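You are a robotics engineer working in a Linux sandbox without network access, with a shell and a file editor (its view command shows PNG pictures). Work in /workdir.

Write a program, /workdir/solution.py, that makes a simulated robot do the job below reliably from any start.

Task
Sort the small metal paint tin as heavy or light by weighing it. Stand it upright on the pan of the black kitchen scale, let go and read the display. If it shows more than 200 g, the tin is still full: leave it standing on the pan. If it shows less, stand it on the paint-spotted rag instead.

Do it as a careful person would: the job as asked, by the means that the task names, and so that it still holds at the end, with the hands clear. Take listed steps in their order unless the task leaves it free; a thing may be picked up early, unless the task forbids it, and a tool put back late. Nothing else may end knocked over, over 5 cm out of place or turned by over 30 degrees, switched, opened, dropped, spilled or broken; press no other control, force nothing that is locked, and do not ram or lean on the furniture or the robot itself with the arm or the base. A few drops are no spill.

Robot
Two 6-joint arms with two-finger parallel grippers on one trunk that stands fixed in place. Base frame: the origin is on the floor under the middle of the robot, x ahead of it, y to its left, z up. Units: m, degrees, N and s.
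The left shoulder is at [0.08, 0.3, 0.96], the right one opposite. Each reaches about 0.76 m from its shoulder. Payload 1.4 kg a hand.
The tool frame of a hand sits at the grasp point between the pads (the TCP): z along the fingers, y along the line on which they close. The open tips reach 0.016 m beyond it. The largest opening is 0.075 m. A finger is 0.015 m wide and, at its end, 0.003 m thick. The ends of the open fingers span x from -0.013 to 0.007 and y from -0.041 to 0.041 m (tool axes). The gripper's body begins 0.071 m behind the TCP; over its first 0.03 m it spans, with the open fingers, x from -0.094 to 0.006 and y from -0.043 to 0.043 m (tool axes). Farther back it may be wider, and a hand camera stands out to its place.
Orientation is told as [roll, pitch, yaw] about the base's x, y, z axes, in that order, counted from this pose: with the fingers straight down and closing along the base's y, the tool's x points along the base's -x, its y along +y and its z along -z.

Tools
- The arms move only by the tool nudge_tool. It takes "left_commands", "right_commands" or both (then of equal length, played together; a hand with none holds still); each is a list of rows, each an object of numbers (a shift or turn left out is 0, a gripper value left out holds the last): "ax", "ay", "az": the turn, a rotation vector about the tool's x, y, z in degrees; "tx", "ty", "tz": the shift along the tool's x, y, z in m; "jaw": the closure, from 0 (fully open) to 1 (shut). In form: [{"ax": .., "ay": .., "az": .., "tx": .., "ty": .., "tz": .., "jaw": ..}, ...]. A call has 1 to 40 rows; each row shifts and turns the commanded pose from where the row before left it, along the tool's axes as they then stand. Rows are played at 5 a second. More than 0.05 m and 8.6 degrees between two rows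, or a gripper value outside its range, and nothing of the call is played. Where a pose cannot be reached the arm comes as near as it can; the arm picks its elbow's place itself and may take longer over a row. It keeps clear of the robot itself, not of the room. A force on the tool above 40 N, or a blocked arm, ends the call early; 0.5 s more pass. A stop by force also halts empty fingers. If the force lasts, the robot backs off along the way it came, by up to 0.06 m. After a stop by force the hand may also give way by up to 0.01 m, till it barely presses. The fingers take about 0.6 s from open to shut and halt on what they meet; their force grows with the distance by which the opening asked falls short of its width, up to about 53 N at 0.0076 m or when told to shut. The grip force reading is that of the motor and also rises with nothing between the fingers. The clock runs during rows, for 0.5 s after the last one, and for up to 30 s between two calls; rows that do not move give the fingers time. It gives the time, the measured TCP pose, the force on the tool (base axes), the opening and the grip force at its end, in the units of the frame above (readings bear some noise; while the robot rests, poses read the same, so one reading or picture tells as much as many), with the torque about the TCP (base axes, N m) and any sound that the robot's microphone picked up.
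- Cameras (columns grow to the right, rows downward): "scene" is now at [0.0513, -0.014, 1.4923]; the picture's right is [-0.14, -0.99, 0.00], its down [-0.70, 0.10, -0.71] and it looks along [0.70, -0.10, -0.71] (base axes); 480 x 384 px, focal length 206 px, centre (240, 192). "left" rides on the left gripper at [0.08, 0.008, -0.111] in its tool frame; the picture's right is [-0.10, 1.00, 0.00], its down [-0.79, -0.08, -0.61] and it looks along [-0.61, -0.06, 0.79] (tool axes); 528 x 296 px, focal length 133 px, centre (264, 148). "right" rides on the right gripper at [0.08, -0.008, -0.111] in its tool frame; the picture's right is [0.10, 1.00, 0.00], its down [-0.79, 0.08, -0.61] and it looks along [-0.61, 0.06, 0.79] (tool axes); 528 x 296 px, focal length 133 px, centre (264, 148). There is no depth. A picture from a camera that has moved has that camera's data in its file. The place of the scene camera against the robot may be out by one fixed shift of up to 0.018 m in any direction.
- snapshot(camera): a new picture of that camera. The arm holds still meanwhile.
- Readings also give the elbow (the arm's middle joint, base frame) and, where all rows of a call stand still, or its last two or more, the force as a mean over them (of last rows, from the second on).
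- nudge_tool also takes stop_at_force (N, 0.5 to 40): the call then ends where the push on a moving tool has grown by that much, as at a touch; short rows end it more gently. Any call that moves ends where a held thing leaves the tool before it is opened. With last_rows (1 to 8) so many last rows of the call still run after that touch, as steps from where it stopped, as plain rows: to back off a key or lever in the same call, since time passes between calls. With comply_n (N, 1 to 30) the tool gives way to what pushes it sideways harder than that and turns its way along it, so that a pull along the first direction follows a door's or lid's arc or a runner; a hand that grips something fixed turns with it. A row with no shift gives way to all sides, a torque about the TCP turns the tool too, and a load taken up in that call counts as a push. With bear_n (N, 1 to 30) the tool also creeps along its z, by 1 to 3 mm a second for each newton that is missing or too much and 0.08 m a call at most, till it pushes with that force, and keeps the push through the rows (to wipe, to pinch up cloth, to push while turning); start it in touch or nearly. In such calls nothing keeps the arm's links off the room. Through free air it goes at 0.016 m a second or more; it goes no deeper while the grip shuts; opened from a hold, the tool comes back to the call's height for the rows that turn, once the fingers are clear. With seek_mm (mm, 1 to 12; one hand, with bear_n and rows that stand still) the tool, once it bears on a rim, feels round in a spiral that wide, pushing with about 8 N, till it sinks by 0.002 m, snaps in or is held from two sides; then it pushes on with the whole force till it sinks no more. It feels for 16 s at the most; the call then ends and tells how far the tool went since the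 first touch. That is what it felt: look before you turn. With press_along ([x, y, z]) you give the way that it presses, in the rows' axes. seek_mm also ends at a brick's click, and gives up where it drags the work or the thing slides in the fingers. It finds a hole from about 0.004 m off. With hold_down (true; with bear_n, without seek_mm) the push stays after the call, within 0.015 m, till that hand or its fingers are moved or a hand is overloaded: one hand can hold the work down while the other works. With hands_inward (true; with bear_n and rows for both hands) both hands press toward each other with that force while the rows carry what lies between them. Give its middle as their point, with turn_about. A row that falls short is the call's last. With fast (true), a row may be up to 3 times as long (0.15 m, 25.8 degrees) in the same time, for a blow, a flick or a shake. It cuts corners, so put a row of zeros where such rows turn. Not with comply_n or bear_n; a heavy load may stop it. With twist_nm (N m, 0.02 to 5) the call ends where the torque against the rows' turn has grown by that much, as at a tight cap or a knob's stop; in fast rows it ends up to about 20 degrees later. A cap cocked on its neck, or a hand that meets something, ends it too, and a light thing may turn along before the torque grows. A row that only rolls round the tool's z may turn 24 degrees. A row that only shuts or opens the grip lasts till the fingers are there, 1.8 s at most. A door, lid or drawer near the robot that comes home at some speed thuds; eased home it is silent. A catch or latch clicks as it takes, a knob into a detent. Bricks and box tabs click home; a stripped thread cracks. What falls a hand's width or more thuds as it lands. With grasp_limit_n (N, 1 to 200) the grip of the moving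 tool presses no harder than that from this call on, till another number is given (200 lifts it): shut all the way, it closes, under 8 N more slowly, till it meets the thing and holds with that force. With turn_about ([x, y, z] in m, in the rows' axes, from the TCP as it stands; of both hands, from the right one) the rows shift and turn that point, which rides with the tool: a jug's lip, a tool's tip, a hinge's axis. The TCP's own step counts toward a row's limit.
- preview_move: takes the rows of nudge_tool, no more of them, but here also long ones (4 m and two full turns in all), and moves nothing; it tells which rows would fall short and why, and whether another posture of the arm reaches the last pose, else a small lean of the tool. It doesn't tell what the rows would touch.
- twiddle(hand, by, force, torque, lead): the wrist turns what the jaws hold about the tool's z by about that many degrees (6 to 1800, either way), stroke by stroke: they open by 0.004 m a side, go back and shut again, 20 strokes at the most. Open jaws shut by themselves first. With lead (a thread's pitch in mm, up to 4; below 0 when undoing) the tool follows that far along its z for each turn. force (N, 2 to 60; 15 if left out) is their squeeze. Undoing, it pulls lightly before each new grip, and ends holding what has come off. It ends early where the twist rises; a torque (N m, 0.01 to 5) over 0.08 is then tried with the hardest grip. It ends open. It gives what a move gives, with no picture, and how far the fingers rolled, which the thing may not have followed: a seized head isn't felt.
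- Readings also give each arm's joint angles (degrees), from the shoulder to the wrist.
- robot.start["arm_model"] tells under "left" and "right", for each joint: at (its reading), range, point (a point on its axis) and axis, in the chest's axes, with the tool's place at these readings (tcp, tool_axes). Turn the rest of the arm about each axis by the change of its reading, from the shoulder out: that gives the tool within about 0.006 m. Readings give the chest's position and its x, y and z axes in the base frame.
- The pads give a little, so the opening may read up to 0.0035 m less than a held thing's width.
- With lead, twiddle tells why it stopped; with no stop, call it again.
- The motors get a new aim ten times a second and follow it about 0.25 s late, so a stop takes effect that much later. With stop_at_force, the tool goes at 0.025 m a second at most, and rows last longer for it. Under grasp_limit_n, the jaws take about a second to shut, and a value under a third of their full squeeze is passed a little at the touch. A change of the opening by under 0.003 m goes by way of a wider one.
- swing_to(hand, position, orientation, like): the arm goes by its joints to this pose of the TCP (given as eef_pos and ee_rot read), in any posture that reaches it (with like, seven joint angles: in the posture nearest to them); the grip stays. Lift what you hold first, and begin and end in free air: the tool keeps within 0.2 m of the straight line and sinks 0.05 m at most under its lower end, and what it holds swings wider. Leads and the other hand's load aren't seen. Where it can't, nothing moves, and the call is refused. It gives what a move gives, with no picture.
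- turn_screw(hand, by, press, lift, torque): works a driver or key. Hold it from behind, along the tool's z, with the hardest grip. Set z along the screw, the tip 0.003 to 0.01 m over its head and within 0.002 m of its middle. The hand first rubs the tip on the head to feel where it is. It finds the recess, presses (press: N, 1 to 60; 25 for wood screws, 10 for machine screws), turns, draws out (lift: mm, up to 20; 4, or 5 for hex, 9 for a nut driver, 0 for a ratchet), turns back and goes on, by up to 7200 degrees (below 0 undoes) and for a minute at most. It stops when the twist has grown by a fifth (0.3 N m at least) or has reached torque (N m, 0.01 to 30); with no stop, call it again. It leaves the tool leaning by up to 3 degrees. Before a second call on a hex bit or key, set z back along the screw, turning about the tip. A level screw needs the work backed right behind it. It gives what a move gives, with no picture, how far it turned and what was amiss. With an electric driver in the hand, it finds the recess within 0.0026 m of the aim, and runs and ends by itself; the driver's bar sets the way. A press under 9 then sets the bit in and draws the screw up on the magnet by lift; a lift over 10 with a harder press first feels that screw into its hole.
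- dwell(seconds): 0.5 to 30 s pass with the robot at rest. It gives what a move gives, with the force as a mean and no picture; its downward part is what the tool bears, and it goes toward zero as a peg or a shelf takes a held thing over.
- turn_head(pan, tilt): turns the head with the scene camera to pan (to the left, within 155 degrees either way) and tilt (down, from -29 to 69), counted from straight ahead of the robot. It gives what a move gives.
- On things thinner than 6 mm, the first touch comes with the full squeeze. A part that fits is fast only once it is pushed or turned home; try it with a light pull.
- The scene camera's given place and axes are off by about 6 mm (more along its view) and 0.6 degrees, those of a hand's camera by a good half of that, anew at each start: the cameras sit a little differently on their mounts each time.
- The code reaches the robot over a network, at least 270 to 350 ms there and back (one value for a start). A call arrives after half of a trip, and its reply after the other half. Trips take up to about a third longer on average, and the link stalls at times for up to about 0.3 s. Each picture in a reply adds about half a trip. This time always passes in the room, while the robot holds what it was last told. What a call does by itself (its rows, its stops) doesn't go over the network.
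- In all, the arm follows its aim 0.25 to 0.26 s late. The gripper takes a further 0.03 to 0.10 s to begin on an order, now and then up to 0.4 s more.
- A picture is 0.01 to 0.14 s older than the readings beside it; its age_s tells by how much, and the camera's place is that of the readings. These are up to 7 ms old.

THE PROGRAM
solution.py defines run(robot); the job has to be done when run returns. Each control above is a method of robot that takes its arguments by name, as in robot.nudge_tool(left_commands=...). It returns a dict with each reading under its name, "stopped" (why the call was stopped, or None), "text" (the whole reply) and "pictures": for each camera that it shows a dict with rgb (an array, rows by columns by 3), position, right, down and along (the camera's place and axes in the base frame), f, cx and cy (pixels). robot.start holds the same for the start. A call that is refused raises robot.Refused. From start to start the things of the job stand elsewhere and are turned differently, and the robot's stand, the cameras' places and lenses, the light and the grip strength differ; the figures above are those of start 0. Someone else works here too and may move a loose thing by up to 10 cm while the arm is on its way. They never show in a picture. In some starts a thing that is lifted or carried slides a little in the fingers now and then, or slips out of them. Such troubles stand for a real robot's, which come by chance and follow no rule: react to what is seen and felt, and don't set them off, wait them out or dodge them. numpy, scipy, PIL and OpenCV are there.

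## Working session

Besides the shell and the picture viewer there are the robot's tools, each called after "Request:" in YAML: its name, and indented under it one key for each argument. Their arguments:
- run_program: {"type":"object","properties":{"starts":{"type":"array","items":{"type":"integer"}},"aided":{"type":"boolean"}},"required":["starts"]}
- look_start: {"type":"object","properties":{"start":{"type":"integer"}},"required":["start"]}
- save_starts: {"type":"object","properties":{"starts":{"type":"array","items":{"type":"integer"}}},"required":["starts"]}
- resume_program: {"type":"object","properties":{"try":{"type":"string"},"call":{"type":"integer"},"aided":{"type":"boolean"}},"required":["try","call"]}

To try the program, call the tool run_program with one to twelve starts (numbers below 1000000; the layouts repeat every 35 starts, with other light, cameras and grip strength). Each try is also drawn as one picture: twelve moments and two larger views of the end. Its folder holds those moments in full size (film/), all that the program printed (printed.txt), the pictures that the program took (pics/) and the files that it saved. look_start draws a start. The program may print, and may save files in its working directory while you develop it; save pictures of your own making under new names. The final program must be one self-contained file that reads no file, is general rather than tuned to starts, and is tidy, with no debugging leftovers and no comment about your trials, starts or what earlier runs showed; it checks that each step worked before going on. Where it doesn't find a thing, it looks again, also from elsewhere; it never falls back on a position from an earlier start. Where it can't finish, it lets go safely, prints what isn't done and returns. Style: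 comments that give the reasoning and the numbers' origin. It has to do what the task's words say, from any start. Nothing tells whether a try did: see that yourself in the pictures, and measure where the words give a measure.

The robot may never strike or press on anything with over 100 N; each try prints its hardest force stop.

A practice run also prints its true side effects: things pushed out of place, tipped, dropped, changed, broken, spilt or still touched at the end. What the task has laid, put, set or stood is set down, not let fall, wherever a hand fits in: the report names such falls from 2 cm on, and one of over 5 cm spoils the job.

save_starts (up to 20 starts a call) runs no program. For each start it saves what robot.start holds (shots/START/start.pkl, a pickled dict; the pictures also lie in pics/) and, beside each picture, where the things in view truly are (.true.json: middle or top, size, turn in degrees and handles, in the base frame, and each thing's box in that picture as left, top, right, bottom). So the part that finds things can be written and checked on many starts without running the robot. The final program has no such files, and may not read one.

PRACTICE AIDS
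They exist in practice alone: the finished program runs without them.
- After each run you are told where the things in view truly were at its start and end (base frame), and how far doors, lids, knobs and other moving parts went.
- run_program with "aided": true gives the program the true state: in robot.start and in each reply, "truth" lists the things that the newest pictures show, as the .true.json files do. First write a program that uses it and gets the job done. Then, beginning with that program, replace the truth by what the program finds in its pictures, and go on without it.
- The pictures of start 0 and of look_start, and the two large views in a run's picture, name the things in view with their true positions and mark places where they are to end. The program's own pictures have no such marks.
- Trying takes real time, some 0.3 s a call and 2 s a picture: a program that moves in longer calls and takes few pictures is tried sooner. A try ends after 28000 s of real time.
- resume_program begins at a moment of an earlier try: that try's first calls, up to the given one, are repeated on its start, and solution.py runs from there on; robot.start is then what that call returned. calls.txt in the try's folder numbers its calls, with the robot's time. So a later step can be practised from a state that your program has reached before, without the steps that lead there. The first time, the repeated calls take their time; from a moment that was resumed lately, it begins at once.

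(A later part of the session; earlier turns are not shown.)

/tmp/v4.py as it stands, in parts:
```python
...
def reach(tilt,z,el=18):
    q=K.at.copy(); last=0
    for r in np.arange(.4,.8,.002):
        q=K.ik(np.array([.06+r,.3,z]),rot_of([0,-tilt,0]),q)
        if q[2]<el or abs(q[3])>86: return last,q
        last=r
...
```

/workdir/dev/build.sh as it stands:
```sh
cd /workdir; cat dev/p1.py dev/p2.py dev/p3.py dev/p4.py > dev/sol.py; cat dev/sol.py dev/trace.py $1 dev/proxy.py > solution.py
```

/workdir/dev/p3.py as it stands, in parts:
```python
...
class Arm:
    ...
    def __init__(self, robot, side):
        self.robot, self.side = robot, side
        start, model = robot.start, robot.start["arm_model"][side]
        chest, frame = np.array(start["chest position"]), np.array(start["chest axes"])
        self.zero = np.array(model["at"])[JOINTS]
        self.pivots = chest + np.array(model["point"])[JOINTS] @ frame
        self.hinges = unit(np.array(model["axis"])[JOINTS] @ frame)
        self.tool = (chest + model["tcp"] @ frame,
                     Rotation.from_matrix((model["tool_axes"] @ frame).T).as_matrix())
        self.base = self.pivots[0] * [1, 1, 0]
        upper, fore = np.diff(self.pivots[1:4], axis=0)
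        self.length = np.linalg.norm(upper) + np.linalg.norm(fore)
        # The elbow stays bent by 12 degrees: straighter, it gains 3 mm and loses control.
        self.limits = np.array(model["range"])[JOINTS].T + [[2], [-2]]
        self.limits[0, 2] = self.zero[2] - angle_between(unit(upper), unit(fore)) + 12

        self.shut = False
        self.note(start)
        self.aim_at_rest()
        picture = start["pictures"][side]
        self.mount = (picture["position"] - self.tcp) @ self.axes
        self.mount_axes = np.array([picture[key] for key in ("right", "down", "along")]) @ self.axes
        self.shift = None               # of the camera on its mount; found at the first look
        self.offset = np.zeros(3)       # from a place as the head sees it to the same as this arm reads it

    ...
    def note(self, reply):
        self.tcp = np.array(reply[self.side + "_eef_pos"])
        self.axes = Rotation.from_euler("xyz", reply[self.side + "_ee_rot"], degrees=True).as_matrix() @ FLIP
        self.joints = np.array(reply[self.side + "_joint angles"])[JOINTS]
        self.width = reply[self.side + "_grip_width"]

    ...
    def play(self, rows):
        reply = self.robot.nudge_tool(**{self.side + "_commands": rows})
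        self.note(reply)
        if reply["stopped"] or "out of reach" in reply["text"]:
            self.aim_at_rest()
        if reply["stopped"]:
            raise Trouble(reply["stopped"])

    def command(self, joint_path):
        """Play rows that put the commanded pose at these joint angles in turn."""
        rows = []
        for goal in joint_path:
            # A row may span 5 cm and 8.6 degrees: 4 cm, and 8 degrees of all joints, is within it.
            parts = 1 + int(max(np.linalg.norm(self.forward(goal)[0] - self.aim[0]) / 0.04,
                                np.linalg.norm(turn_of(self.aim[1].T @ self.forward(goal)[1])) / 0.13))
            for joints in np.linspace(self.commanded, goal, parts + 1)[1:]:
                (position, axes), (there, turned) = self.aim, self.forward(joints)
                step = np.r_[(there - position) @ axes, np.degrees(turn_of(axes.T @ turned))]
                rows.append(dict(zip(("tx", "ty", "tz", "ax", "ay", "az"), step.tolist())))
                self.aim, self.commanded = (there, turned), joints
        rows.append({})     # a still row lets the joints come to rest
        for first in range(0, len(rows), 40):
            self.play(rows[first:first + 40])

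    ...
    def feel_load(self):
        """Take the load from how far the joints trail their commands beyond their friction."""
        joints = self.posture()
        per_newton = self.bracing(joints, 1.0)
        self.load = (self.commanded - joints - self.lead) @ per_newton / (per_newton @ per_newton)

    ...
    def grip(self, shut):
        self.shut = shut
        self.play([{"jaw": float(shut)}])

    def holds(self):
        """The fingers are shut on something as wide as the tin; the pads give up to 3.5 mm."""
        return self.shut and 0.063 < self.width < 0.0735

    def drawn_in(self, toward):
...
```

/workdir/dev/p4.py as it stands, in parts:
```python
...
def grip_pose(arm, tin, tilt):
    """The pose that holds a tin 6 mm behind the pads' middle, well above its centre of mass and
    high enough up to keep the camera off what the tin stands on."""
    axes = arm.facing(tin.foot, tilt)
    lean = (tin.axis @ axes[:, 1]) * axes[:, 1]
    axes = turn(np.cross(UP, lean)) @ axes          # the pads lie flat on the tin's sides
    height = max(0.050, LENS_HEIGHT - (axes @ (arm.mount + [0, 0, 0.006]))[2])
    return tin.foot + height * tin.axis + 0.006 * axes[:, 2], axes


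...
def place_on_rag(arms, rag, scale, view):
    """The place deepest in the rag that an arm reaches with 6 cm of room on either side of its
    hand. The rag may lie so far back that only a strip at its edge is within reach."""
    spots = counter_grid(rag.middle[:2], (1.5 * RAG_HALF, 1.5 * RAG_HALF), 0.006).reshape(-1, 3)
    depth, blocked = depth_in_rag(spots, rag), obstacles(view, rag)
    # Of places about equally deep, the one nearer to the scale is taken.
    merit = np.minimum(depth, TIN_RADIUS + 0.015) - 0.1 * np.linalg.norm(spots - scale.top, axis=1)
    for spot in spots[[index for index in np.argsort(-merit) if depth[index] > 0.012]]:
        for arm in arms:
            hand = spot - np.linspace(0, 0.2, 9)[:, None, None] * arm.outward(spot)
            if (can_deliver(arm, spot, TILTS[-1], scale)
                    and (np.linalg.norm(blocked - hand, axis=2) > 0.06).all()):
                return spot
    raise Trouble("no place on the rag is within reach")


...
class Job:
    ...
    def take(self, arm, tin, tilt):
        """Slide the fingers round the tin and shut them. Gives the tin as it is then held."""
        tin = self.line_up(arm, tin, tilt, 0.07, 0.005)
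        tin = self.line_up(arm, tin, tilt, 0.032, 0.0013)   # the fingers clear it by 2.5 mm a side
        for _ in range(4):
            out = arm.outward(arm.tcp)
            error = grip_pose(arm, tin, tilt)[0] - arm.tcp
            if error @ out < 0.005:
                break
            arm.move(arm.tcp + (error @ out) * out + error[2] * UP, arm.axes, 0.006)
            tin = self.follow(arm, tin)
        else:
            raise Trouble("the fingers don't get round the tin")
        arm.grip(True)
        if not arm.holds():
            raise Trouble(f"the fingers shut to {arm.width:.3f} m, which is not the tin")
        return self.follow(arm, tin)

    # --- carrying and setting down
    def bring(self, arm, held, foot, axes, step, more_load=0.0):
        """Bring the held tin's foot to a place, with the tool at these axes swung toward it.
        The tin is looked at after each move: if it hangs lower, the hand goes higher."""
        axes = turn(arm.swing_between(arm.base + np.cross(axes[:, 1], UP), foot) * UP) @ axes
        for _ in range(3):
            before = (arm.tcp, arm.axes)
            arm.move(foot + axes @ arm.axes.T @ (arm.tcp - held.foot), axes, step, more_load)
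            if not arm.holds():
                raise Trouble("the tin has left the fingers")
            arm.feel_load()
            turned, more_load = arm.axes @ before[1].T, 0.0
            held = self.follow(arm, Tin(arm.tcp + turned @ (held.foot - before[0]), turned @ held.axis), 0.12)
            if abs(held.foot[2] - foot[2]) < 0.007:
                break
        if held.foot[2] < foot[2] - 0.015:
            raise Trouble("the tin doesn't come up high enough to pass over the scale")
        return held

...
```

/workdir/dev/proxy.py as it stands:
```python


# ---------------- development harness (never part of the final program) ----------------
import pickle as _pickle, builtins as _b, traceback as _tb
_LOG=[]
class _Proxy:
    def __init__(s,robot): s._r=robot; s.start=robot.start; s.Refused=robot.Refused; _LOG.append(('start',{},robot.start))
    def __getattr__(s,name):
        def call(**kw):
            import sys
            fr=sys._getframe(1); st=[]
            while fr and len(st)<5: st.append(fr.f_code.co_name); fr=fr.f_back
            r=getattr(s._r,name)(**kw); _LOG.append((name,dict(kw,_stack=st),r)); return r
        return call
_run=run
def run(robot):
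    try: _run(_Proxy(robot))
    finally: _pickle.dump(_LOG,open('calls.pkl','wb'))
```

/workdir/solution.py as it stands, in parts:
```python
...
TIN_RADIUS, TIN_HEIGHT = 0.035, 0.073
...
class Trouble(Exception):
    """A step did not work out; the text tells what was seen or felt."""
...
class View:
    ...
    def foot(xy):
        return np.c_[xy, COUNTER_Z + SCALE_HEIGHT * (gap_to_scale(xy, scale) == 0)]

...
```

View /workdir/v1.png

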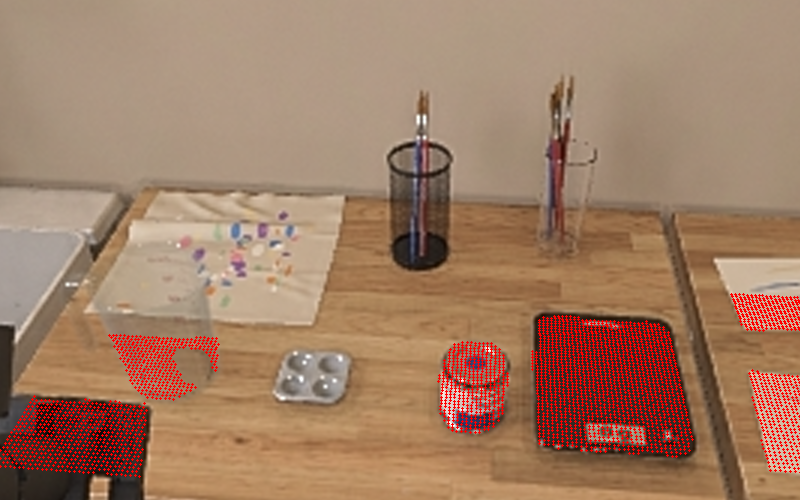

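```bash
cd /workdir && python3 - <<'E'
import re
def sub(f,a,b):
    s=open(f).read(); assert s.count(a)==1,(f,a,s.count(a)); open(f,'w').write(s.replace(a,b))
sub('dev/p3.py','''        self.shut = False
        self.note(start)''','''        self.shut, self.gripped = False, 0.0
        self.note(start)''')
sub('dev/p3.py','''        self.play([{"jaw": float(shut)}])
''','''        self.play([{"jaw": float(shut)}])
        self.gripped = self.width
''')
sub('dev/p3.py','''        """The fingers are shut on something as wide as the tin; the pads give up to 3.5 mm."""
        return self.shut and 0.063 < self.width < 0.0735
''','''        """The fingers are shut on something as wide as the tin (the pads give up to 3.5 mm), and
        have not closed in since: on the loose lid alone they read 2 mm less."""
        return self.shut and 0.063 < self.width < 0.0735 and self.width > self.gripped - 0.0015
''')
sub('dev/p3.py','''            # A row may span 5 cm and 8.6 degrees: 4 cm, and 8 degrees of all joints, is within it.
''','''            # A row may span 5 cm and 8.6 degrees; 4 cm and 0.13 rad leave room for the path's bend.
''')
sub('dev/p4.py','''    """The pose that holds a tin 6 mm behind the pads' middle, well above its centre of mass and
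    high enough up to keep the camera off what the tin stands on."""''','''    """The pose that holds a tin 6 mm behind the pads' middle: above its centre of mass, so that
    it hangs plumb; with the pads, which span 2 cm, under the lid; and higher if that is needed to
    keep the camera off what the tin stands on."""''')
sub('dev/p4.py','max(0.050, LENS','max(0.056, LENS')
sub('dev/p4.py','''            if not arm.holds():
                raise Trouble("the tin has left the fingers")
            arm.feel_load()
''','''            arm.feel_load()
            if not arm.holds():
                raise Trouble("the tin has slipped from the fingers")
''')
sub('dev/p4.py','''            if abs(held.foot[2] - foot[2]) < 0.007:
                break
''','''            if arm.tcp[2] - held.foot[2] > TIN_HEIGHT + 0.004:      # going higher would pull the lid off
                raise Trouble("the tin has slid down to its lid")
            if abs(held.foot[2] - foot[2]) < 0.007:
                break
''')
sub('dev/p4.py','''    """The place deepest in the rag that an arm reaches with 6 cm of room on either side of its
    hand. The rag may lie so far back that only a strip at its edge is within reach."""''','''    """The place deepest in the rag that an arm reaches with 9 cm of room to either side: the
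    hand's half width and as much again for doubt. The rag may lie so far back that only a strip
    at its edge is within reach."""''')
sub('dev/p4.py','> 0.06).all()','> 0.09).all()')
E
sh dev/build.sh; python3 -c "import ast;ast.parse(open('solution.py').read())"; tail -5 solution.py
```

```text
        return call
_run=run
def run(robot):
    try: _run(_Proxy(robot))
    finally: _pickle.dump(_LOG,open('calls.pkl','wb'))
```

Request:
run_program:
  starts: [2,5,8,11,12,13,14,16,19,20,21,22]
  aided: true

```text
start 2: the program ran to its end; ended at 93 s after 50 calls; force stops 0; side effects: none; picture: runs/017_start2/film.png
truly, at the start (base frame, m): small enamel tin middle [0.678, 0.141, 0.905], turned -156.0 degrees; kitchen scale pan top [0.637, -0.04, 0.888], turned -90.0 degrees; paint palette middle [0.599, 0.3, 0.875], turned 0.0 degrees; painted sheet middle [0.63, -0.36, 0.87], its own corners [[0.696, -0.47, 0.87], [0.711, -0.26, 0.871], [0.564, -0.25, 0.87], [0.549, -0.46, 0.87]], 100% lying open; kitchen scale tare button middle [0.533, -0.095, 0.889], slid to -0.0 (shut 0.0, open 0.002); measuring jug middle [0.599, 0.48, 0.942], turned 90.0 degrees; lid middle [0.678, 0.141, 0.943], turned -156.0 degrees; kitchen scale middle [0.619, -0.04, 0.879], turned -90.0 degrees; top drawer middle [0.694, -0.52, 0.744], slid to 0.0 (shut 0.0, open 0.445); left cupboard door middle [0.509, 0.399, 0.491], turned to 0.0 degrees (shut 0.0, open 108.0)
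truly, at the end (base frame, m): small enamel tin middle [0.634, -0.029, 0.923], turned -170.0 degrees; kitchen scale pan top [0.637, -0.04, 0.888], turned -90.0 degrees; paint palette middle [0.599, 0.3, 0.875], turned 0.0 degrees; kitchen scale tare button middle [0.533, -0.095, 0.889], slid to -0.0 (shut 0.0, open 0.002); measuring jug middle [0.599, 0.48, 0.942], turned 90.0 degrees; painted sheet middle [0.63, -0.36, 0.87], its own corners [[0.696, -0.47, 0.87], [0.711, -0.26, 0.871], [0.564, -0.25, 0.87], [0.549, -0.46, 0.87]], 100% lying open; lid middle [0.634, -0.029, 0.961], turned -170.0 degrees; kitchen scale middle [0.619, -0.04, 0.879], turned -90.0 degrees
truly, parts that move: kitchen scale tare button slides from 0 (shut) to 2 (open) mm: -0 at the start, -0 to -0 on the way, -0 at the end; top drawer slides from 0 (shut) to 445 (open) mm: 0 at the start, 0 to 0 on the way, 0 at the end; left cupboard door turns from 0 (shut) to 108 (open) degrees: 0 at the start, 0 to 0 on the way, 0 at the end
The display shows 314 g.
Done: the tin is full and stands on the pan.

start 5: the program ran to its end; ended at 88 s after 52 calls; force stops 0; side effects: none; picture: runs/017_start5/film.png
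truly, at the start (base frame, m): small enamel tin middle [0.6, 0.185, 0.905], turned -6.0 degrees; kitchen scale pan top [0.621, -0.04, 0.888], turned -90.0 degrees; paint palette middle [0.583, 0.3, 0.875], turned 0.0 degrees; kitchen scale tare button middle [0.517, -0.095, 0.889], slid to -0.0 (shut 0.0, open 0.002); lid middle [0.6, 0.185, 0.943], turned -6.0 degrees; painted sheet middle [0.63, -0.36, 0.87], its own corners [[0.696, -0.47, 0.87], [0.711, -0.26, 0.871], [0.564, -0.25, 0.87], [0.549, -0.46, 0.87]], 100% lying open; measuring jug middle [0.583, 0.48, 0.942], turned 90.0 degrees; kitchen scale middle [0.603, -0.04, 0.879], turned -90.0 degrees; top drawer middle [0.694, -0.52, 0.744], slid to 0.0 (shut 0.0, open 0.445); left cupboard door middle [0.509, 0.399, 0.491], turned to 0.0 degrees (shut 0.0, open 108.0)
truly, at the end (base frame, m): small enamel tin middle [0.612, -0.037, 0.923], turned -25.0 degrees; kitchen scale pan top [0.621, -0.04, 0.888], turned -90.0 degrees; paint palette middle [0.583, 0.3, 0.875], turned 0.0 degrees; kitchen scale tare button middle [0.517, -0.095, 0.889], slid to -0.0 (shut 0.0, open 0.002); measuring jug middle [0.583, 0.48, 0.942], turned 90.0 degrees; painted sheet middle [0.63, -0.36, 0.87], its own corners [[0.696, -0.47, 0.87], [0.711, -0.26, 0.871], [0.564, -0.25, 0.87], [0.549, -0.46, 0.87]], 100% lying open; lid middle [0.612, -0.037, 0.961], turned -25.0 degrees; kitchen scale middle [0.603, -0.04, 0.879], turned -90.0 degrees
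truly, parts that move: kitchen scale tare button slides from 0 (shut) to 2 (open) mm: -0 at the start, -0 to -0 on the way, -0 at the end; top drawer slides from 0 (shut) to 445 (open) mm: 0 at the start, 0 to 0 on the way, 0 at the end; left cupboard door turns from 0 (shut) to 108 (open) degrees: 0 at the start, 0 to 0 on the way, 0 at the end
The display shows 314 g.
Done: the tin is full and stands on the pan.

start 8: the program ran to its end; ended at 101 s after 55 calls; force stops 0; side effects: none; picture: runs/017_start8/film.png
truly, at the start (base frame, m): small enamel tin middle [0.541, 0.055, 0.905], turned 12.0 degrees; kitchen scale pan top [0.688, -0.104, 0.888], turned -90.0 degrees; kitchen scale tare button middle [0.584, -0.159, 0.889], slid to -0.0 (shut 0.0, open 0.002); painted sheet middle [0.63, -0.36, 0.87], its own corners [[0.696, -0.47, 0.87], [0.711, -0.26, 0.871], [0.564, -0.25, 0.87], [0.549, -0.46, 0.87]], 100% lying open; paint palette middle [0.65, 0.236, 0.875], turned 0.0 degrees; measuring jug middle [0.65, 0.416, 0.942], turned 90.0 degrees; lid middle [0.541, 0.055, 0.943], turned 12.0 degrees; kitchen scale middle [0.67, -0.104, 0.879], turned -90.0 degrees; top drawer middle [0.694, -0.52, 0.744], slid to 0.0 (shut 0.0, open 0.445); left cupboard door middle [0.509, 0.399, 0.491], turned to 0.0 degrees (shut 0.0, open 108.0)
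truly, at the end (base frame, m): small enamel tin middle [0.686, -0.106, 0.923], turned -11.0 degrees; kitchen scale pan top [0.688, -0.104, 0.888], turned -90.0 degrees; kitchen scale tare button middle [0.584, -0.159, 0.889], slid to -0.0 (shut 0.0, open 0.002); measuring jug middle [0.65, 0.416, 0.942], turned 90.0 degrees; painted sheet middle [0.63, -0.36, 0.87], its own corners [[0.696, -0.47, 0.87], [0.711, -0.26, 0.871], [0.564, -0.25, 0.87], [0.549, -0.46, 0.87]], 100% lying open; paint palette middle [0.65, 0.236, 0.875], turned 0.0 degrees; lid middle [0.686, -0.106, 0.961], turned -11.0 degrees; kitchen scale middle [0.67, -0.104, 0.879], turned -90.0 degrees
truly, parts that move: kitchen scale tare button slides from 0 (shut) to 2 (open) mm: -0 at the start, -0 to -0 on the way, -0 at the end; top drawer slides from 0 (shut) to 445 (open) mm: 0 at the start, 0 to 0 on the way, 0 at the end; left cupboard door turns from 0 (shut) to 108 (open) degrees: 0 at the start, 0 to 0 on the way, 0 at the end; right cupboard door turns from 0 (shut) to 108 (open) degrees: 0 at the start, 0 to 0 on the way, 0 at the end
The display shows 314 g.
Done: the tin is full and stands on the pan.

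start 11: the program ran to its end; ended at 97 s after 54 calls; force stops 0; side effects: none; picture: runs/017_start11/film.png
truly, at the start (base frame, m): small enamel tin middle [0.578, 0.208, 0.905], turned 99.0 degrees; kitchen scale pan top [0.688, 0.016, 0.888], turned -90.0 degrees; lid middle [0.578, 0.208, 0.943], turned 99.0 degrees; painted sheet middle [0.63, -0.36, 0.87], its own corners [[0.696, -0.47, 0.87], [0.711, -0.26, 0.871], [0.564, -0.25, 0.87], [0.549, -0.46, 0.87]], 100% lying open; paint palette middle [0.65, 0.356, 0.875], turned 0.0 degrees; kitchen scale tare button middle [0.584, -0.039, 0.889], slid to -0.0 (shut 0.0, open 0.002); measuring jug middle [0.65, 0.537, 0.942], turned 90.0 degrees; kitchen scale middle [0.67, 0.016, 0.879], turned -90.0 degrees; top drawer middle [0.694, -0.52, 0.744], slid to 0.0 (shut 0.0, open 0.445); left cupboard door middle [0.509, 0.399, 0.491], turned to 0.0 degrees (shut 0.0, open 108.0)
truly, at the end (base frame, m): small enamel tin middle [0.68, 0.02, 0.923], turned 84.0 degrees; kitchen scale pan top [0.688, 0.016, 0.888], turned -90.0 degrees; painted sheet middle [0.63, -0.36, 0.87], its own corners [[0.696, -0.47, 0.87], [0.711, -0.26, 0.871], [0.564, -0.25, 0.87], [0.549, -0.46, 0.87]], 100% lying open; paint palette middle [0.65, 0.356, 0.875], turned 0.0 degrees; kitchen scale tare button middle [0.584, -0.039, 0.889], slid to -0.0 (shut 0.0, open 0.002); measuring jug middle [0.65, 0.537, 0.942], turned 90.0 degrees; lid middle [0.68, 0.02, 0.961], turned 84.0 degrees; kitchen scale middle [0.67, 0.016, 0.879], turned -90.0 degrees
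truly, parts that move: kitchen scale tare button slides from 0 (shut) to 2 (open) mm: -0 at the start, -0 to -0 on the way, -0 at the end; top drawer slides from 0 (shut) to 445 (open) mm: 0 at the start, 0 to 0 on the way, 0 at the end; left cupboard door turns from 0 (shut) to 108 (open) degrees: 0 at the start, 0 to 0 on the way, 0 at the end
The display shows 314 g.
Done: the tin is full and stands on the pan.

start 12: the program ran to its end; ended at 92 s after 52 calls; force stops 0; side effects: none; picture: runs/017_start12/film.png
truly, at the start (base frame, m): small enamel tin middle [0.53, 0.062, 0.905], turned 153.0 degrees; kitchen scale pan top [0.613, -0.09, 0.888], turned -90.0 degrees; paint palette middle [0.575, 0.25, 0.875], turned 0.0 degrees; kitchen scale tare button middle [0.509, -0.145, 0.889], slid to -0.0 (shut 0.0, open 0.002); measuring jug middle [0.575, 0.43, 0.942], turned 90.0 degrees; painted sheet middle [0.63, -0.41, 0.87], its own corners [[0.696, -0.52, 0.87], [0.711, -0.31, 0.871], [0.564, -0.3, 0.87], [0.549, -0.51, 0.87]], 100% lying open; lid middle [0.53, 0.062, 0.943], turned 153.0 degrees; kitchen scale middle [0.595, -0.09, 0.879], turned -90.0 degrees; left cupboard door middle [0.509, 0.349, 0.491], turned to 0.0 degrees (shut 0.0, open 108.0); top drawer middle [0.694, -0.57, 0.744], slid to 0.0 (shut 0.0, open 0.445)
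truly, at the end (base frame, m): small enamel tin middle [0.61, -0.082, 0.923], turned 137.0 degrees; kitchen scale pan top [0.613, -0.09, 0.888], turned -90.0 degrees; kitchen scale tare button middle [0.509, -0.145, 0.889], slid to -0.0 (shut 0.0, open 0.002); measuring jug middle [0.575, 0.43, 0.942], turned 90.0 degrees; paint palette middle [0.575, 0.25, 0.875], turned 0.0 degrees; painted sheet middle [0.63, -0.41, 0.87], its own corners [[0.696, -0.52, 0.87], [0.711, -0.31, 0.871], [0.564, -0.3, 0.87], [0.549, -0.51, 0.87]], 100% lying open; lid middle [0.61, -0.082, 0.961], turned 137.0 degrees; kitchen scale middle [0.595, -0.09, 0.879], turned -90.0 degrees
truly, parts that move: kitchen scale tare button slides from 0 (shut) to 2 (open) mm: -0 at the start, -0 to -0 on the way, -0 at the end; left cupboard door turns from 0 (shut) to 108 (open) degrees: 0 at the start, 0 to 0 on the way, 0 at the end; top drawer slides from 0 (shut) to 445 (open) mm: 0 at the start, 0 to 0 on the way, 0 at the end; right cupboard door turns from 0 (shut) to 108 (open) degrees: 0 at the start, 0 to 0 on the way, 0 at the end
The display shows 314 g.
Done: the tin is full and stands on the pan.

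start 13: the program ran to its end; ended at 96 s after 56 calls; force stops 0; side effects: none; picture: runs/017_start13/film.png
truly, at the start (base frame, m): small enamel tin middle [0.593, 0.004, 0.905], turned 70.0 degrees; kitchen scale pan top [0.688, -0.174, 0.888], turned -90.0 degrees; kitchen scale tare button middle [0.584, -0.229, 0.889], slid to -0.0 (shut 0.0, open 0.002); painted sheet middle [0.63, -0.41, 0.87], its own corners [[0.696, -0.52, 0.87], [0.711, -0.31, 0.871], [0.564, -0.3, 0.87], [0.549, -0.51, 0.87]], 100% lying open; measuring jug middle [0.65, 0.347, 0.942], turned 90.0 degrees; paint palette middle [0.65, 0.166, 0.875], turned 0.0 degrees; kitchen scale middle [0.67, -0.174, 0.879], turned -90.0 degrees; lid middle [0.593, 0.004, 0.943], turned 70.0 degrees; left cupboard door middle [0.509, 0.349, 0.491], turned to 0.0 degrees (shut 0.0, open 108.0); top drawer middle [0.694, -0.57, 0.744], slid to 0.0 (shut 0.0, open 0.445)
truly, at the end (base frame, m): small enamel tin middle [0.688, -0.176, 0.923], turned 51.0 degrees; kitchen scale pan top [0.688, -0.174, 0.888], turned -90.0 degrees; kitchen scale tare button middle [0.584, -0.229, 0.889], slid to -0.0 (shut 0.0, open 0.002); measuring jug middle [0.65, 0.347, 0.942], turned 90.0 degrees; painted sheet middle [0.63, -0.41, 0.87], its own corners [[0.696, -0.52, 0.87], [0.711, -0.31, 0.871], [0.564, -0.3, 0.87], [0.549, -0.51, 0.87]], 100% lying open; paint palette middle [0.65, 0.166, 0.875], turned 0.0 degrees; lid middle [0.688, -0.176, 0.961], turned 51.0 degrees; kitchen scale middle [0.67, -0.174, 0.879], turned -90.0 degrees
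truly, parts that move: kitchen scale tare button slides from 0 (shut) to 2 (open) mm: -0 at the start, -0 to -0 on the way, -0 at the end; left cupboard door turns from 0 (shut) to 108 (open) degrees: 0 at the start, 0 to 0 on the way, 0 at the end; top drawer slides from 0 (shut) to 445 (open) mm: 0 at the start, 0 to 0 on the way, 0 at the end; right cupboard door turns from 0 (shut) to 108 (open) degrees: 0 at the start, 0 to 0 on the way, 0 at the end
The display shows 314 g.
Done: the tin is full and stands on the pan.

start 14: the program ran to its end; ended at 91 s after 49 calls; force stops 0; side effects: none; picture: runs/017_start14/film.png
truly, at the start (base frame, m): small enamel tin middle [0.668, 0.06, 0.905], turned 124.0 degrees; kitchen scale pan top [0.639, -0.09, 0.888], turned -90.0 degrees; kitchen scale tare button middle [0.535, -0.145, 0.889], slid to -0.0 (shut 0.0, open 0.002); paint palette middle [0.601, 0.25, 0.875], turned 0.0 degrees; measuring jug middle [0.601, 0.43, 0.942], turned 90.0 degrees; painted sheet middle [0.68, -0.41, 0.87], its own corners [[0.746, -0.52, 0.87], [0.761, -0.31, 0.871], [0.614, -0.3, 0.87], [0.599, -0.51, 0.87]], 100% lying open; kitchen scale middle [0.621, -0.09, 0.879], turned -90.0 degrees; lid middle [0.668, 0.06, 0.943], turned 124.0 degrees; left cupboard door middle [0.559, 0.349, 0.491], turned to 0.0 degrees (shut 0.0, open 108.0)
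truly, at the end (base frame, m): small enamel tin middle [0.63, -0.087, 0.923], turned 112.0 degrees; kitchen scale pan top [0.639, -0.09, 0.888], turned -90.0 degrees; kitchen scale tare button middle [0.535, -0.145, 0.889], slid to -0.0 (shut 0.0, open 0.002); measuring jug middle [0.601, 0.43, 0.942], turned 90.0 degrees; paint palette middle [0.601, 0.25, 0.875], turned 0.0 degrees; lid middle [0.63, -0.087, 0.961], turned 112.0 degrees; kitchen scale middle [0.621, -0.09, 0.879], turned -90.0 degrees; painted sheet middle [0.68, -0.41, 0.87], its own corners [[0.746, -0.52, 0.87], [0.761, -0.31, 0.871], [0.614, -0.3, 0.87], [0.599, -0.51, 0.87]], 100% lying open
truly, parts that move: kitchen scale tare button slides from 0 (shut) to 2 (open) mm: -0 at the start, -0 to -0 on the way, -0 at the end; left cupboard door turns from 0 (shut) to 108 (open) degrees: 0 at the start, 0 to 0 on the way, 0 at the end
The display shows 314 g.
Done: the tin is full and stands on the pan.

start 16: the program ran to its end; ended at 91 s after 52 calls; force stops 0; side effects: none; picture: runs/017_start16/film.png
truly, at the start (base frame, m): small enamel tin middle [0.6, 0.11, 0.905], turned -110.0 degrees; kitchen scale pan top [0.589, -0.04, 0.888], turned -90.0 degrees; paint palette middle [0.551, 0.3, 0.875], turned 0.0 degrees; kitchen scale tare button middle [0.485, -0.095, 0.889], slid to -0.0 (shut 0.0, open 0.002); painted sheet middle [0.63, -0.36, 0.87], its own corners [[0.696, -0.47, 0.87], [0.711, -0.26, 0.871], [0.564, -0.25, 0.87], [0.549, -0.46, 0.87]], 100% lying open; measuring jug middle [0.551, 0.48, 0.942], turned 90.0 degrees; lid middle [0.6, 0.11, 0.943], turned -110.0 degrees; kitchen scale middle [0.571, -0.04, 0.879], turned -90.0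 degrees; top drawer middle [0.694, -0.52, 0.744], slid to 0.0 (shut 0.0, open 0.445); left cupboard door middle [0.509, 0.399, 0.491], turned to 0.0 degrees (shut 0.0, open 108.0)
truly, at the end (base frame, m): small enamel tin middle [0.592, -0.039, 0.923], turned -125.0 degrees; kitchen scale pan top [0.589, -0.04, 0.888], turned -90.0 degrees; paint palette middle [0.551, 0.3, 0.875], turned 0.0 degrees; kitchen scale tare button middle [0.485, -0.095, 0.889], slid to -0.0 (shut 0.0, open 0.002); measuring jug middle [0.551, 0.48, 0.942], turned 90.0 degrees; painted sheet middle [0.63, -0.36, 0.87], its own corners [[0.696, -0.47, 0.87], [0.711, -0.26, 0.871], [0.564, -0.25, 0.87], [0.549, -0.46, 0.87]], 100% lying open; lid middle [0.592, -0.039, 0.961], turned -125.0 degrees; kitchen scale middle [0.571, -0.04, 0.879], turned -90.0 degrees
truly, parts that move: kitchen scale tare button slides from 0 (shut) to 2 (open) mm: -0 at the start, -0 to -0 on the way, -0 at the end; top drawer slides from 0 (shut) to 445 (open) mm: 0 at the start, 0 to 0 on the way, 0 at the end; left cupboard door turns from 0 (shut) to 108 (open) degrees: 0 at the start, 0 to 0 on the way, 0 at the end; right cupboard door turns from 0 (shut) to 108 (open) degrees: 0 at the start, 0 to 0 on the way, 0 at the end
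The display shows 314 g.
Done: the tin is full and stands on the pan.

start 19: the program ran to its end; ended at 93 s after 52 calls; force stops 0; side effects: none; picture: runs/017_start19/film.png
truly, at the start (base frame, m): small enamel tin middle [0.624, 0.105, 0.905], turned -18.0 degrees; kitchen scale pan top [0.688, -0.039, 0.888], turned -90.0 degrees; paint palette middle [0.65, 0.301, 0.875], turned 0.0 degrees; painted sheet middle [0.63, -0.41, 0.87], its own corners [[0.696, -0.52, 0.87], [0.711, -0.31, 0.871], [0.564, -0.3, 0.87], [0.549, -0.51, 0.87]], 100% lying open; kitchen scale tare button middle [0.584, -0.094, 0.889], slid to -0.0 (shut 0.0, open 0.002); lid middle [0.624, 0.105, 0.943], turned -18.0 degrees; measuring jug middle [0.65, 0.482, 0.942], turned 90.0 degrees; kitchen scale middle [0.67, -0.039, 0.879], turned -90.0 degrees; left cupboard door middle [0.509, 0.349, 0.491], turned to 0.0 degrees (shut 0.0, open 108.0); top drawer middle [0.694, -0.57, 0.744], slid to 0.0 (shut 0.0, open 0.445)
truly, at the end (base frame, m): small enamel tin middle [0.681, -0.03, 0.923], turned -23.0 degrees; kitchen scale pan top [0.688, -0.039, 0.888], turned -90.0 degrees; paint palette middle [0.65, 0.301, 0.875], turned 0.0 degrees; kitchen scale tare button middle [0.584, -0.094, 0.889], slid to -0.0 (shut 0.0, open 0.002); painted sheet middle [0.63, -0.41, 0.87], its own corners [[0.696, -0.52, 0.87], [0.711, -0.31, 0.871], [0.564, -0.3, 0.87], [0.549, -0.51, 0.87]], 100% lying open; measuring jug middle [0.65, 0.482, 0.942], turned 90.0 degrees; lid middle [0.681, -0.03, 0.961], turned -23.0 degrees; kitchen scale middle [0.67, -0.039, 0.879], turned -90.0 degrees
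truly, parts that move: kitchen scale tare button slides from 0 (shut) to 2 (open) mm: -0 at the start, -0 to -0 on the way, -0 at the end; left cupboard door turns from 0 (shut) to 108 (open) degrees: 0 at the start, 0 to 0 on the way, 0 at the end; top drawer slides from 0 (shut) to 445 (open) mm: 0 at the start, 0 to 0 on the way, 0 at the end
The display shows 314 g.
Done: the tin is full and stands on the pan.

start 20: the program ran to its end; ended at 95 s after 52 calls; force stops 0; side effects: none; picture: runs/017_start20/film.png
truly, at the start (base frame, m): small enamel tin middle [0.651, 0.127, 0.905], turned -21.0 degrees; kitchen scale pan top [0.605, -0.09, 0.888], turned -90.0 degrees; paint palette middle [0.567, 0.25, 0.875], turned 0.0 degrees; kitchen scale tare button middle [0.501, -0.145, 0.889], slid to -0.0 (shut 0.0, open 0.002); measuring jug middle [0.567, 0.43, 0.942], turned 90.0 degrees; painted sheet middle [0.63, -0.41, 0.87], its own corners [[0.696, -0.52, 0.87], [0.711, -0.31, 0.871], [0.564, -0.3, 0.87], [0.549, -0.51, 0.87]], 100% lying open; kitchen scale middle [0.587, -0.09, 0.879], turned -90.0 degrees; lid middle [0.651, 0.127, 0.943], turned -21.0 degrees; left cupboard door middle [0.509, 0.349, 0.491], turned to 0.0 degrees (shut 0.0, open 108.0); top drawer middle [0.694, -0.57, 0.744], slid to 0.0 (shut 0.0, open 0.445)
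truly, at the end (base frame, m): small enamel tin middle [0.594, -0.093, 0.923], turned -41.0 degrees; kitchen scale pan top [0.605, -0.09, 0.888], turned -90.0 degrees; kitchen scale tare button middle [0.501, -0.145, 0.889], slid to -0.0 (shut 0.0, open 0.002); measuring jug middle [0.567, 0.43, 0.942], turned 90.0 degrees; paint palette middle [0.567, 0.25, 0.875], turned 0.0 degrees; lid middle [0.594, -0.093, 0.961], turned -41.0 degrees; painted sheet middle [0.63, -0.41, 0.87], its own corners [[0.696, -0.52, 0.87], [0.711, -0.31, 0.871], [0.564, -0.3, 0.87], [0.549, -0.51, 0.87]], 100% lying open; kitchen scale middle [0.587, -0.09, 0.879], turned -90.0 degrees
truly, parts that move: kitchen scale tare button slides from 0 (shut) to 2 (open) mm: -0 at the start, -0 to -0 on the way, -0 at the end; left cupboard door turns from 0 (shut) to 108 (open) degrees: 0 at the start, 0 to 0 on the way, 0 at the end; top drawer slides from 0 (shut) to 445 (open) mm: 0 at the start, 0 to 0 on the way, 0 at the end
The display shows 314 g.
Done: the tin is full and stands on the pan.

start 21: the program ran to its end; ended at 100 s after 55 calls; force stops 0; side effects: none; picture: runs/017_start21/film.png
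truly, at the start (base frame, m): small enamel tin middle [0.571, 0.052, 0.905], turned -164.0 degrees; kitchen scale pan top [0.622, -0.14, 0.888], turned -90.0 degrees; measuring jug middle [0.584, 0.38, 0.942], turned 90.0 degrees; paint palette middle [0.584, 0.2, 0.875], turned 0.0 degrees; kitchen scale middle [0.604, -0.14, 0.879], turned -90.0 degrees; painted sheet middle [0.63, -0.46, 0.87], its own corners [[0.696, -0.57, 0.87], [0.711, -0.36, 0.871], [0.564, -0.35, 0.87], [0.549, -0.56, 0.87]], 100% lying open; lid middle [0.571, 0.052, 0.943], turned -164.0 degrees; left cupboard door middle [0.509, 0.299, 0.491], turned to 0.0 degrees (shut 0.0, open 108.0)
truly, at the end (base frame, m): small enamel tin middle [0.625, -0.14, 0.923], turned 178.0 degrees; kitchen scale pan top [0.622, -0.14, 0.888], turned -90.0 degrees; measuring jug middle [0.584, 0.38, 0.942], turned 90.0 degrees; paint palette middle [0.584, 0.2, 0.875], turned 0.0 degrees; lid middle [0.625, -0.14, 0.961], turned 178.0 degrees; kitchen scale middle [0.604, -0.14, 0.879], turned -90.0 degrees; painted sheet middle [0.63, -0.46, 0.87], its own corners [[0.696, -0.57, 0.87], [0.711, -0.36, 0.871], [0.564, -0.35, 0.87], [0.549, -0.56, 0.87]], 100% lying open
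truly, parts that move: left cupboard door turns from 0 (shut) to 108 (open) degrees: 0 at the start, 0 to 0 on the way, 0 at the end; right cupboard door turns from 0 (shut) to 108 (open) degrees: 0 at the start, 0 to 0 on the way, 0 at the end; kitchen scale tare button slides from 0 (shut) to 2 (open) mm: -0 at the start, -0 to -0 on the way, -0 at the end
The display shows 314 g.
Done: the tin is full and stands on the pan.

start 22: the program ran to its end; ended at 99 s after 60 calls; force stops 0; side effects: none; picture: runs/017_start22/film.png
truly, at the start (base frame, m): small enamel tin middle [0.532, 0.089, 0.905], turned -79.0 degrees; kitchen scale pan top [0.688, -0.09, 0.888], turned -90.0 degrees; painted sheet middle [0.63, -0.36, 0.87], its own corners [[0.696, -0.47, 0.87], [0.711, -0.26, 0.871], [0.564, -0.25, 0.87], [0.549, -0.46, 0.87]], 100% lying open; kitchen scale tare button middle [0.584, -0.145, 0.889], slid to -0.0 (shut 0.0, open 0.002); paint palette middle [0.65, 0.25, 0.875], turned 0.0 degrees; lid middle [0.532, 0.089, 0.943], turned -79.0 degrees; measuring jug middle [0.65, 0.431, 0.942], turned 90.0 degrees; kitchen scale middle [0.67, -0.09, 0.879], turned -90.0 degrees; top drawer middle [0.694, -0.52, 0.744], slid to 0.0 (shut 0.0, open 0.445); left cupboard door middle [0.509, 0.399, 0.491], turned to 0.0 degrees (shut 0.0, open 108.0)
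truly, at the end (base frame, m): small enamel tin middle [0.677, -0.1, 0.923], turned -101.0 degrees; kitchen scale pan top [0.688, -0.09, 0.888], turned -90.0 degrees; kitchen scale tare button middle [0.584, -0.145, 0.889], slid to -0.0 (shut 0.0, open 0.002); painted sheet middle [0.63, -0.36, 0.87], its own corners [[0.696, -0.47, 0.87], [0.711, -0.26, 0.871], [0.564, -0.25, 0.87], [0.549, -0.46, 0.87]], 100% lying open; measuring jug middle [0.65, 0.431, 0.942], turned 90.0 degrees; paint palette middle [0.65, 0.25, 0.875], turned 0.0 degrees; lid middle [0.677, -0.1, 0.961], turned -101.0 degrees; kitchen scale middle [0.67, -0.09, 0.879], turned -90.0 degrees
truly, parts that move: kitchen scale tare button slides from 0 (shut) to 2 (open) mm: -0 at the start, -0 to -0 on the way, -0 at the end; top drawer slides from 0 (shut) to 445 (open) mm: 0 at the start, 0 to 0 on the way, 0 at the end; left cupboard door turns from 0 (shut) to 108 (open) degrees: 0 at the start, 0 to 0 on the way, 0 at the end; right cupboard door turns from 0 (shut) to 108 (open) degrees: 0 at the start, 0 to 0 on the way, 0 at the end
The display shows 314 g.
Done: the tin is full and stands on the pan.
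```

```bash
cd /workdir && cat > dev/scan.py <<'E'
import sys,glob,re,numpy as np,pickle
for d in sorted(glob.glob('runs/%s_*'%sys.argv[1]),key=lambda s:int(s.split('start')[1])):
    N=open(d+'/notes.txt').read().splitlines()
    def nums(l): return [float(x) for x in re.findall(r'-?\d+\.?\d*',l)]
    mins={}
    zs=[];ws=[];foot=[];taken=[];down=[];lines=0
    for l in N:
        k=l.split()[2]; n=nums(l)
        if k in('appro','line_','take','bring'):
            mins[k]=min(mins.get(k,9),n[7])
            if k=='line_': lines+=1
            if k=='bring': zs.append(n[4]); ws.append(n[8]); 
            if k=='bring' and ' T ' in l: foot.append(n[-2]-905)
        if k=='TAKEN': taken.append(l.split()[3][0]+l.split()[4])
        if k=='DOWN': down.append(n[2])
        if k=='HEAD' and 'tin' in l: last=l
    sc=[nums(l)[2] for l in N if 'HEAD scale' in l]; rd=[l.split()[-1] for l in N if ' read ' in l]
    P=[l for l in open(d+'/printed.txt').read().splitlines() if not l.startswith(('The display shows 314','Done: the tin is full'))]
    print(d[5:].ljust(12),taken,'min',[mins.get(k) for k in('appro','line_','take','bring')],'n',lines,'z %.0f..%.0f'%(min(zs),max(zs)) if zs else '','w',min(ws) if ws else '','foot',(min(foot[1:] or foot),max(foot)) if foot else '','dn',down,'sc',min(sc),rd,last[19:],P or '')
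E
python3 dev/scan.py 017
```

```text
017_start2   ['l60'] min [4.23, 3.97, 3.91, 4.03] n 2 z -56..-55 w 0.0709 foot (38.0, 42.0) dn [4.4] sc 0.48 ['314', '314'] 3.54 [-6.9 10.5] [-3. 11.] 
017_start5   ['l54'] min [4.33, 3.5, 3.94, 4.07] n 2 z -53..-53 w 0.07 foot (37.0, 43.0) dn [3.5] sc 0.86 ['314', '314'] 4.36 [-8.   3.4] [-9.  3.] 
017_start8   ['r54'] min [3.86, 3.09, 3.53, 3.52] n 3 z -50..-49 w 0.0697 foot (39.0, 42.0) dn [-1.0] sc 0.94 ['314', '314'] 3.49 [-4.7 -1.9] [-2. -2.] 
017_start11  ['l63'] min [4.22, 3.09, 3.7, 3.67] n 3 z -54..-53 w 0.0703 foot (34.0, 41.0) dn [4.0] sc 0.82 ['314', '314'] 3.99 [-8.1  4.4] [-8.  4.] 
017_start12  ['r45'] min [4.61, 3.7, 3.79, 3.82] n 3 z -49..-46 w 0.0707 foot (39.0, 44.0) dn [-1.4] sc 0.78 ['314', '314'] 4.37 [-5.4  9.2] [-3.  8.] 
017_start13  ['r51'] min [4.23, 3.49, 3.62, 3.59] n 4 z -50..-49 w 0.0704 foot (39.0, 48.0) dn [0.2] sc 0.75 ['314', '314'] 4.17 [-1.7  0.1] [ 0. -2.] 
017_start14  ['l63'] min [4.13, 4.04, 4.4, 4.23] n 2 z -59..-54 w 0.0703 foot (37.0, 41.0) dn [3.9] sc 0.71 ['314', '314'] 3.91 [-9.6  2.5] [-9.  3.] 
017_start16  ['l48'] min [4.54, 4.14, 4.34, 4.52] n 3 z -50..-49 w 0.0713 foot (37.0, 41.0) dn [1.0] sc 0.78 ['314', '314'] 4.10 [-0.8  1.2] [3. 1.] 
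017_start19  ['l66'] min [4.03, 4.1, 4.26, 4.13] n 3 z -61..-58 w 0.07 foot (36.0, 42.0) dn [3.1] sc 0.43 ['314', '314'] 3.80 [-10.2   9.3] [-7.  9.] 
017_start20  ['l51'] min [3.54, 3.53, 3.95, 4.14] n 3 z -51..-49 w 0.0706 foot (34.0, 43.0) dn [2.2] sc 0.81 ['314', '314'] 4.14 [-9.4 -3.5] [-11.  -3.] 
017_start21  ['r45'] min [4.12, 3.41, 3.71, 3.76] n 4 z -52..-52 w 0.0714 foot (35.0, 41.0) dn [-2.0] sc 0.87 ['314', '314'] 4.03 [1.6 0.5] [3. 0.] 
017_start22  ['r54'] min [3.92, 2.86, 3.04, 3.01] n 6 z -52..-51 w 0.0696 foot (40.0, 44.0) dn [0.9] sc 0.84 ['314', '314'] 4.80 [-10.   -8.6] [-11. -10.] 
```

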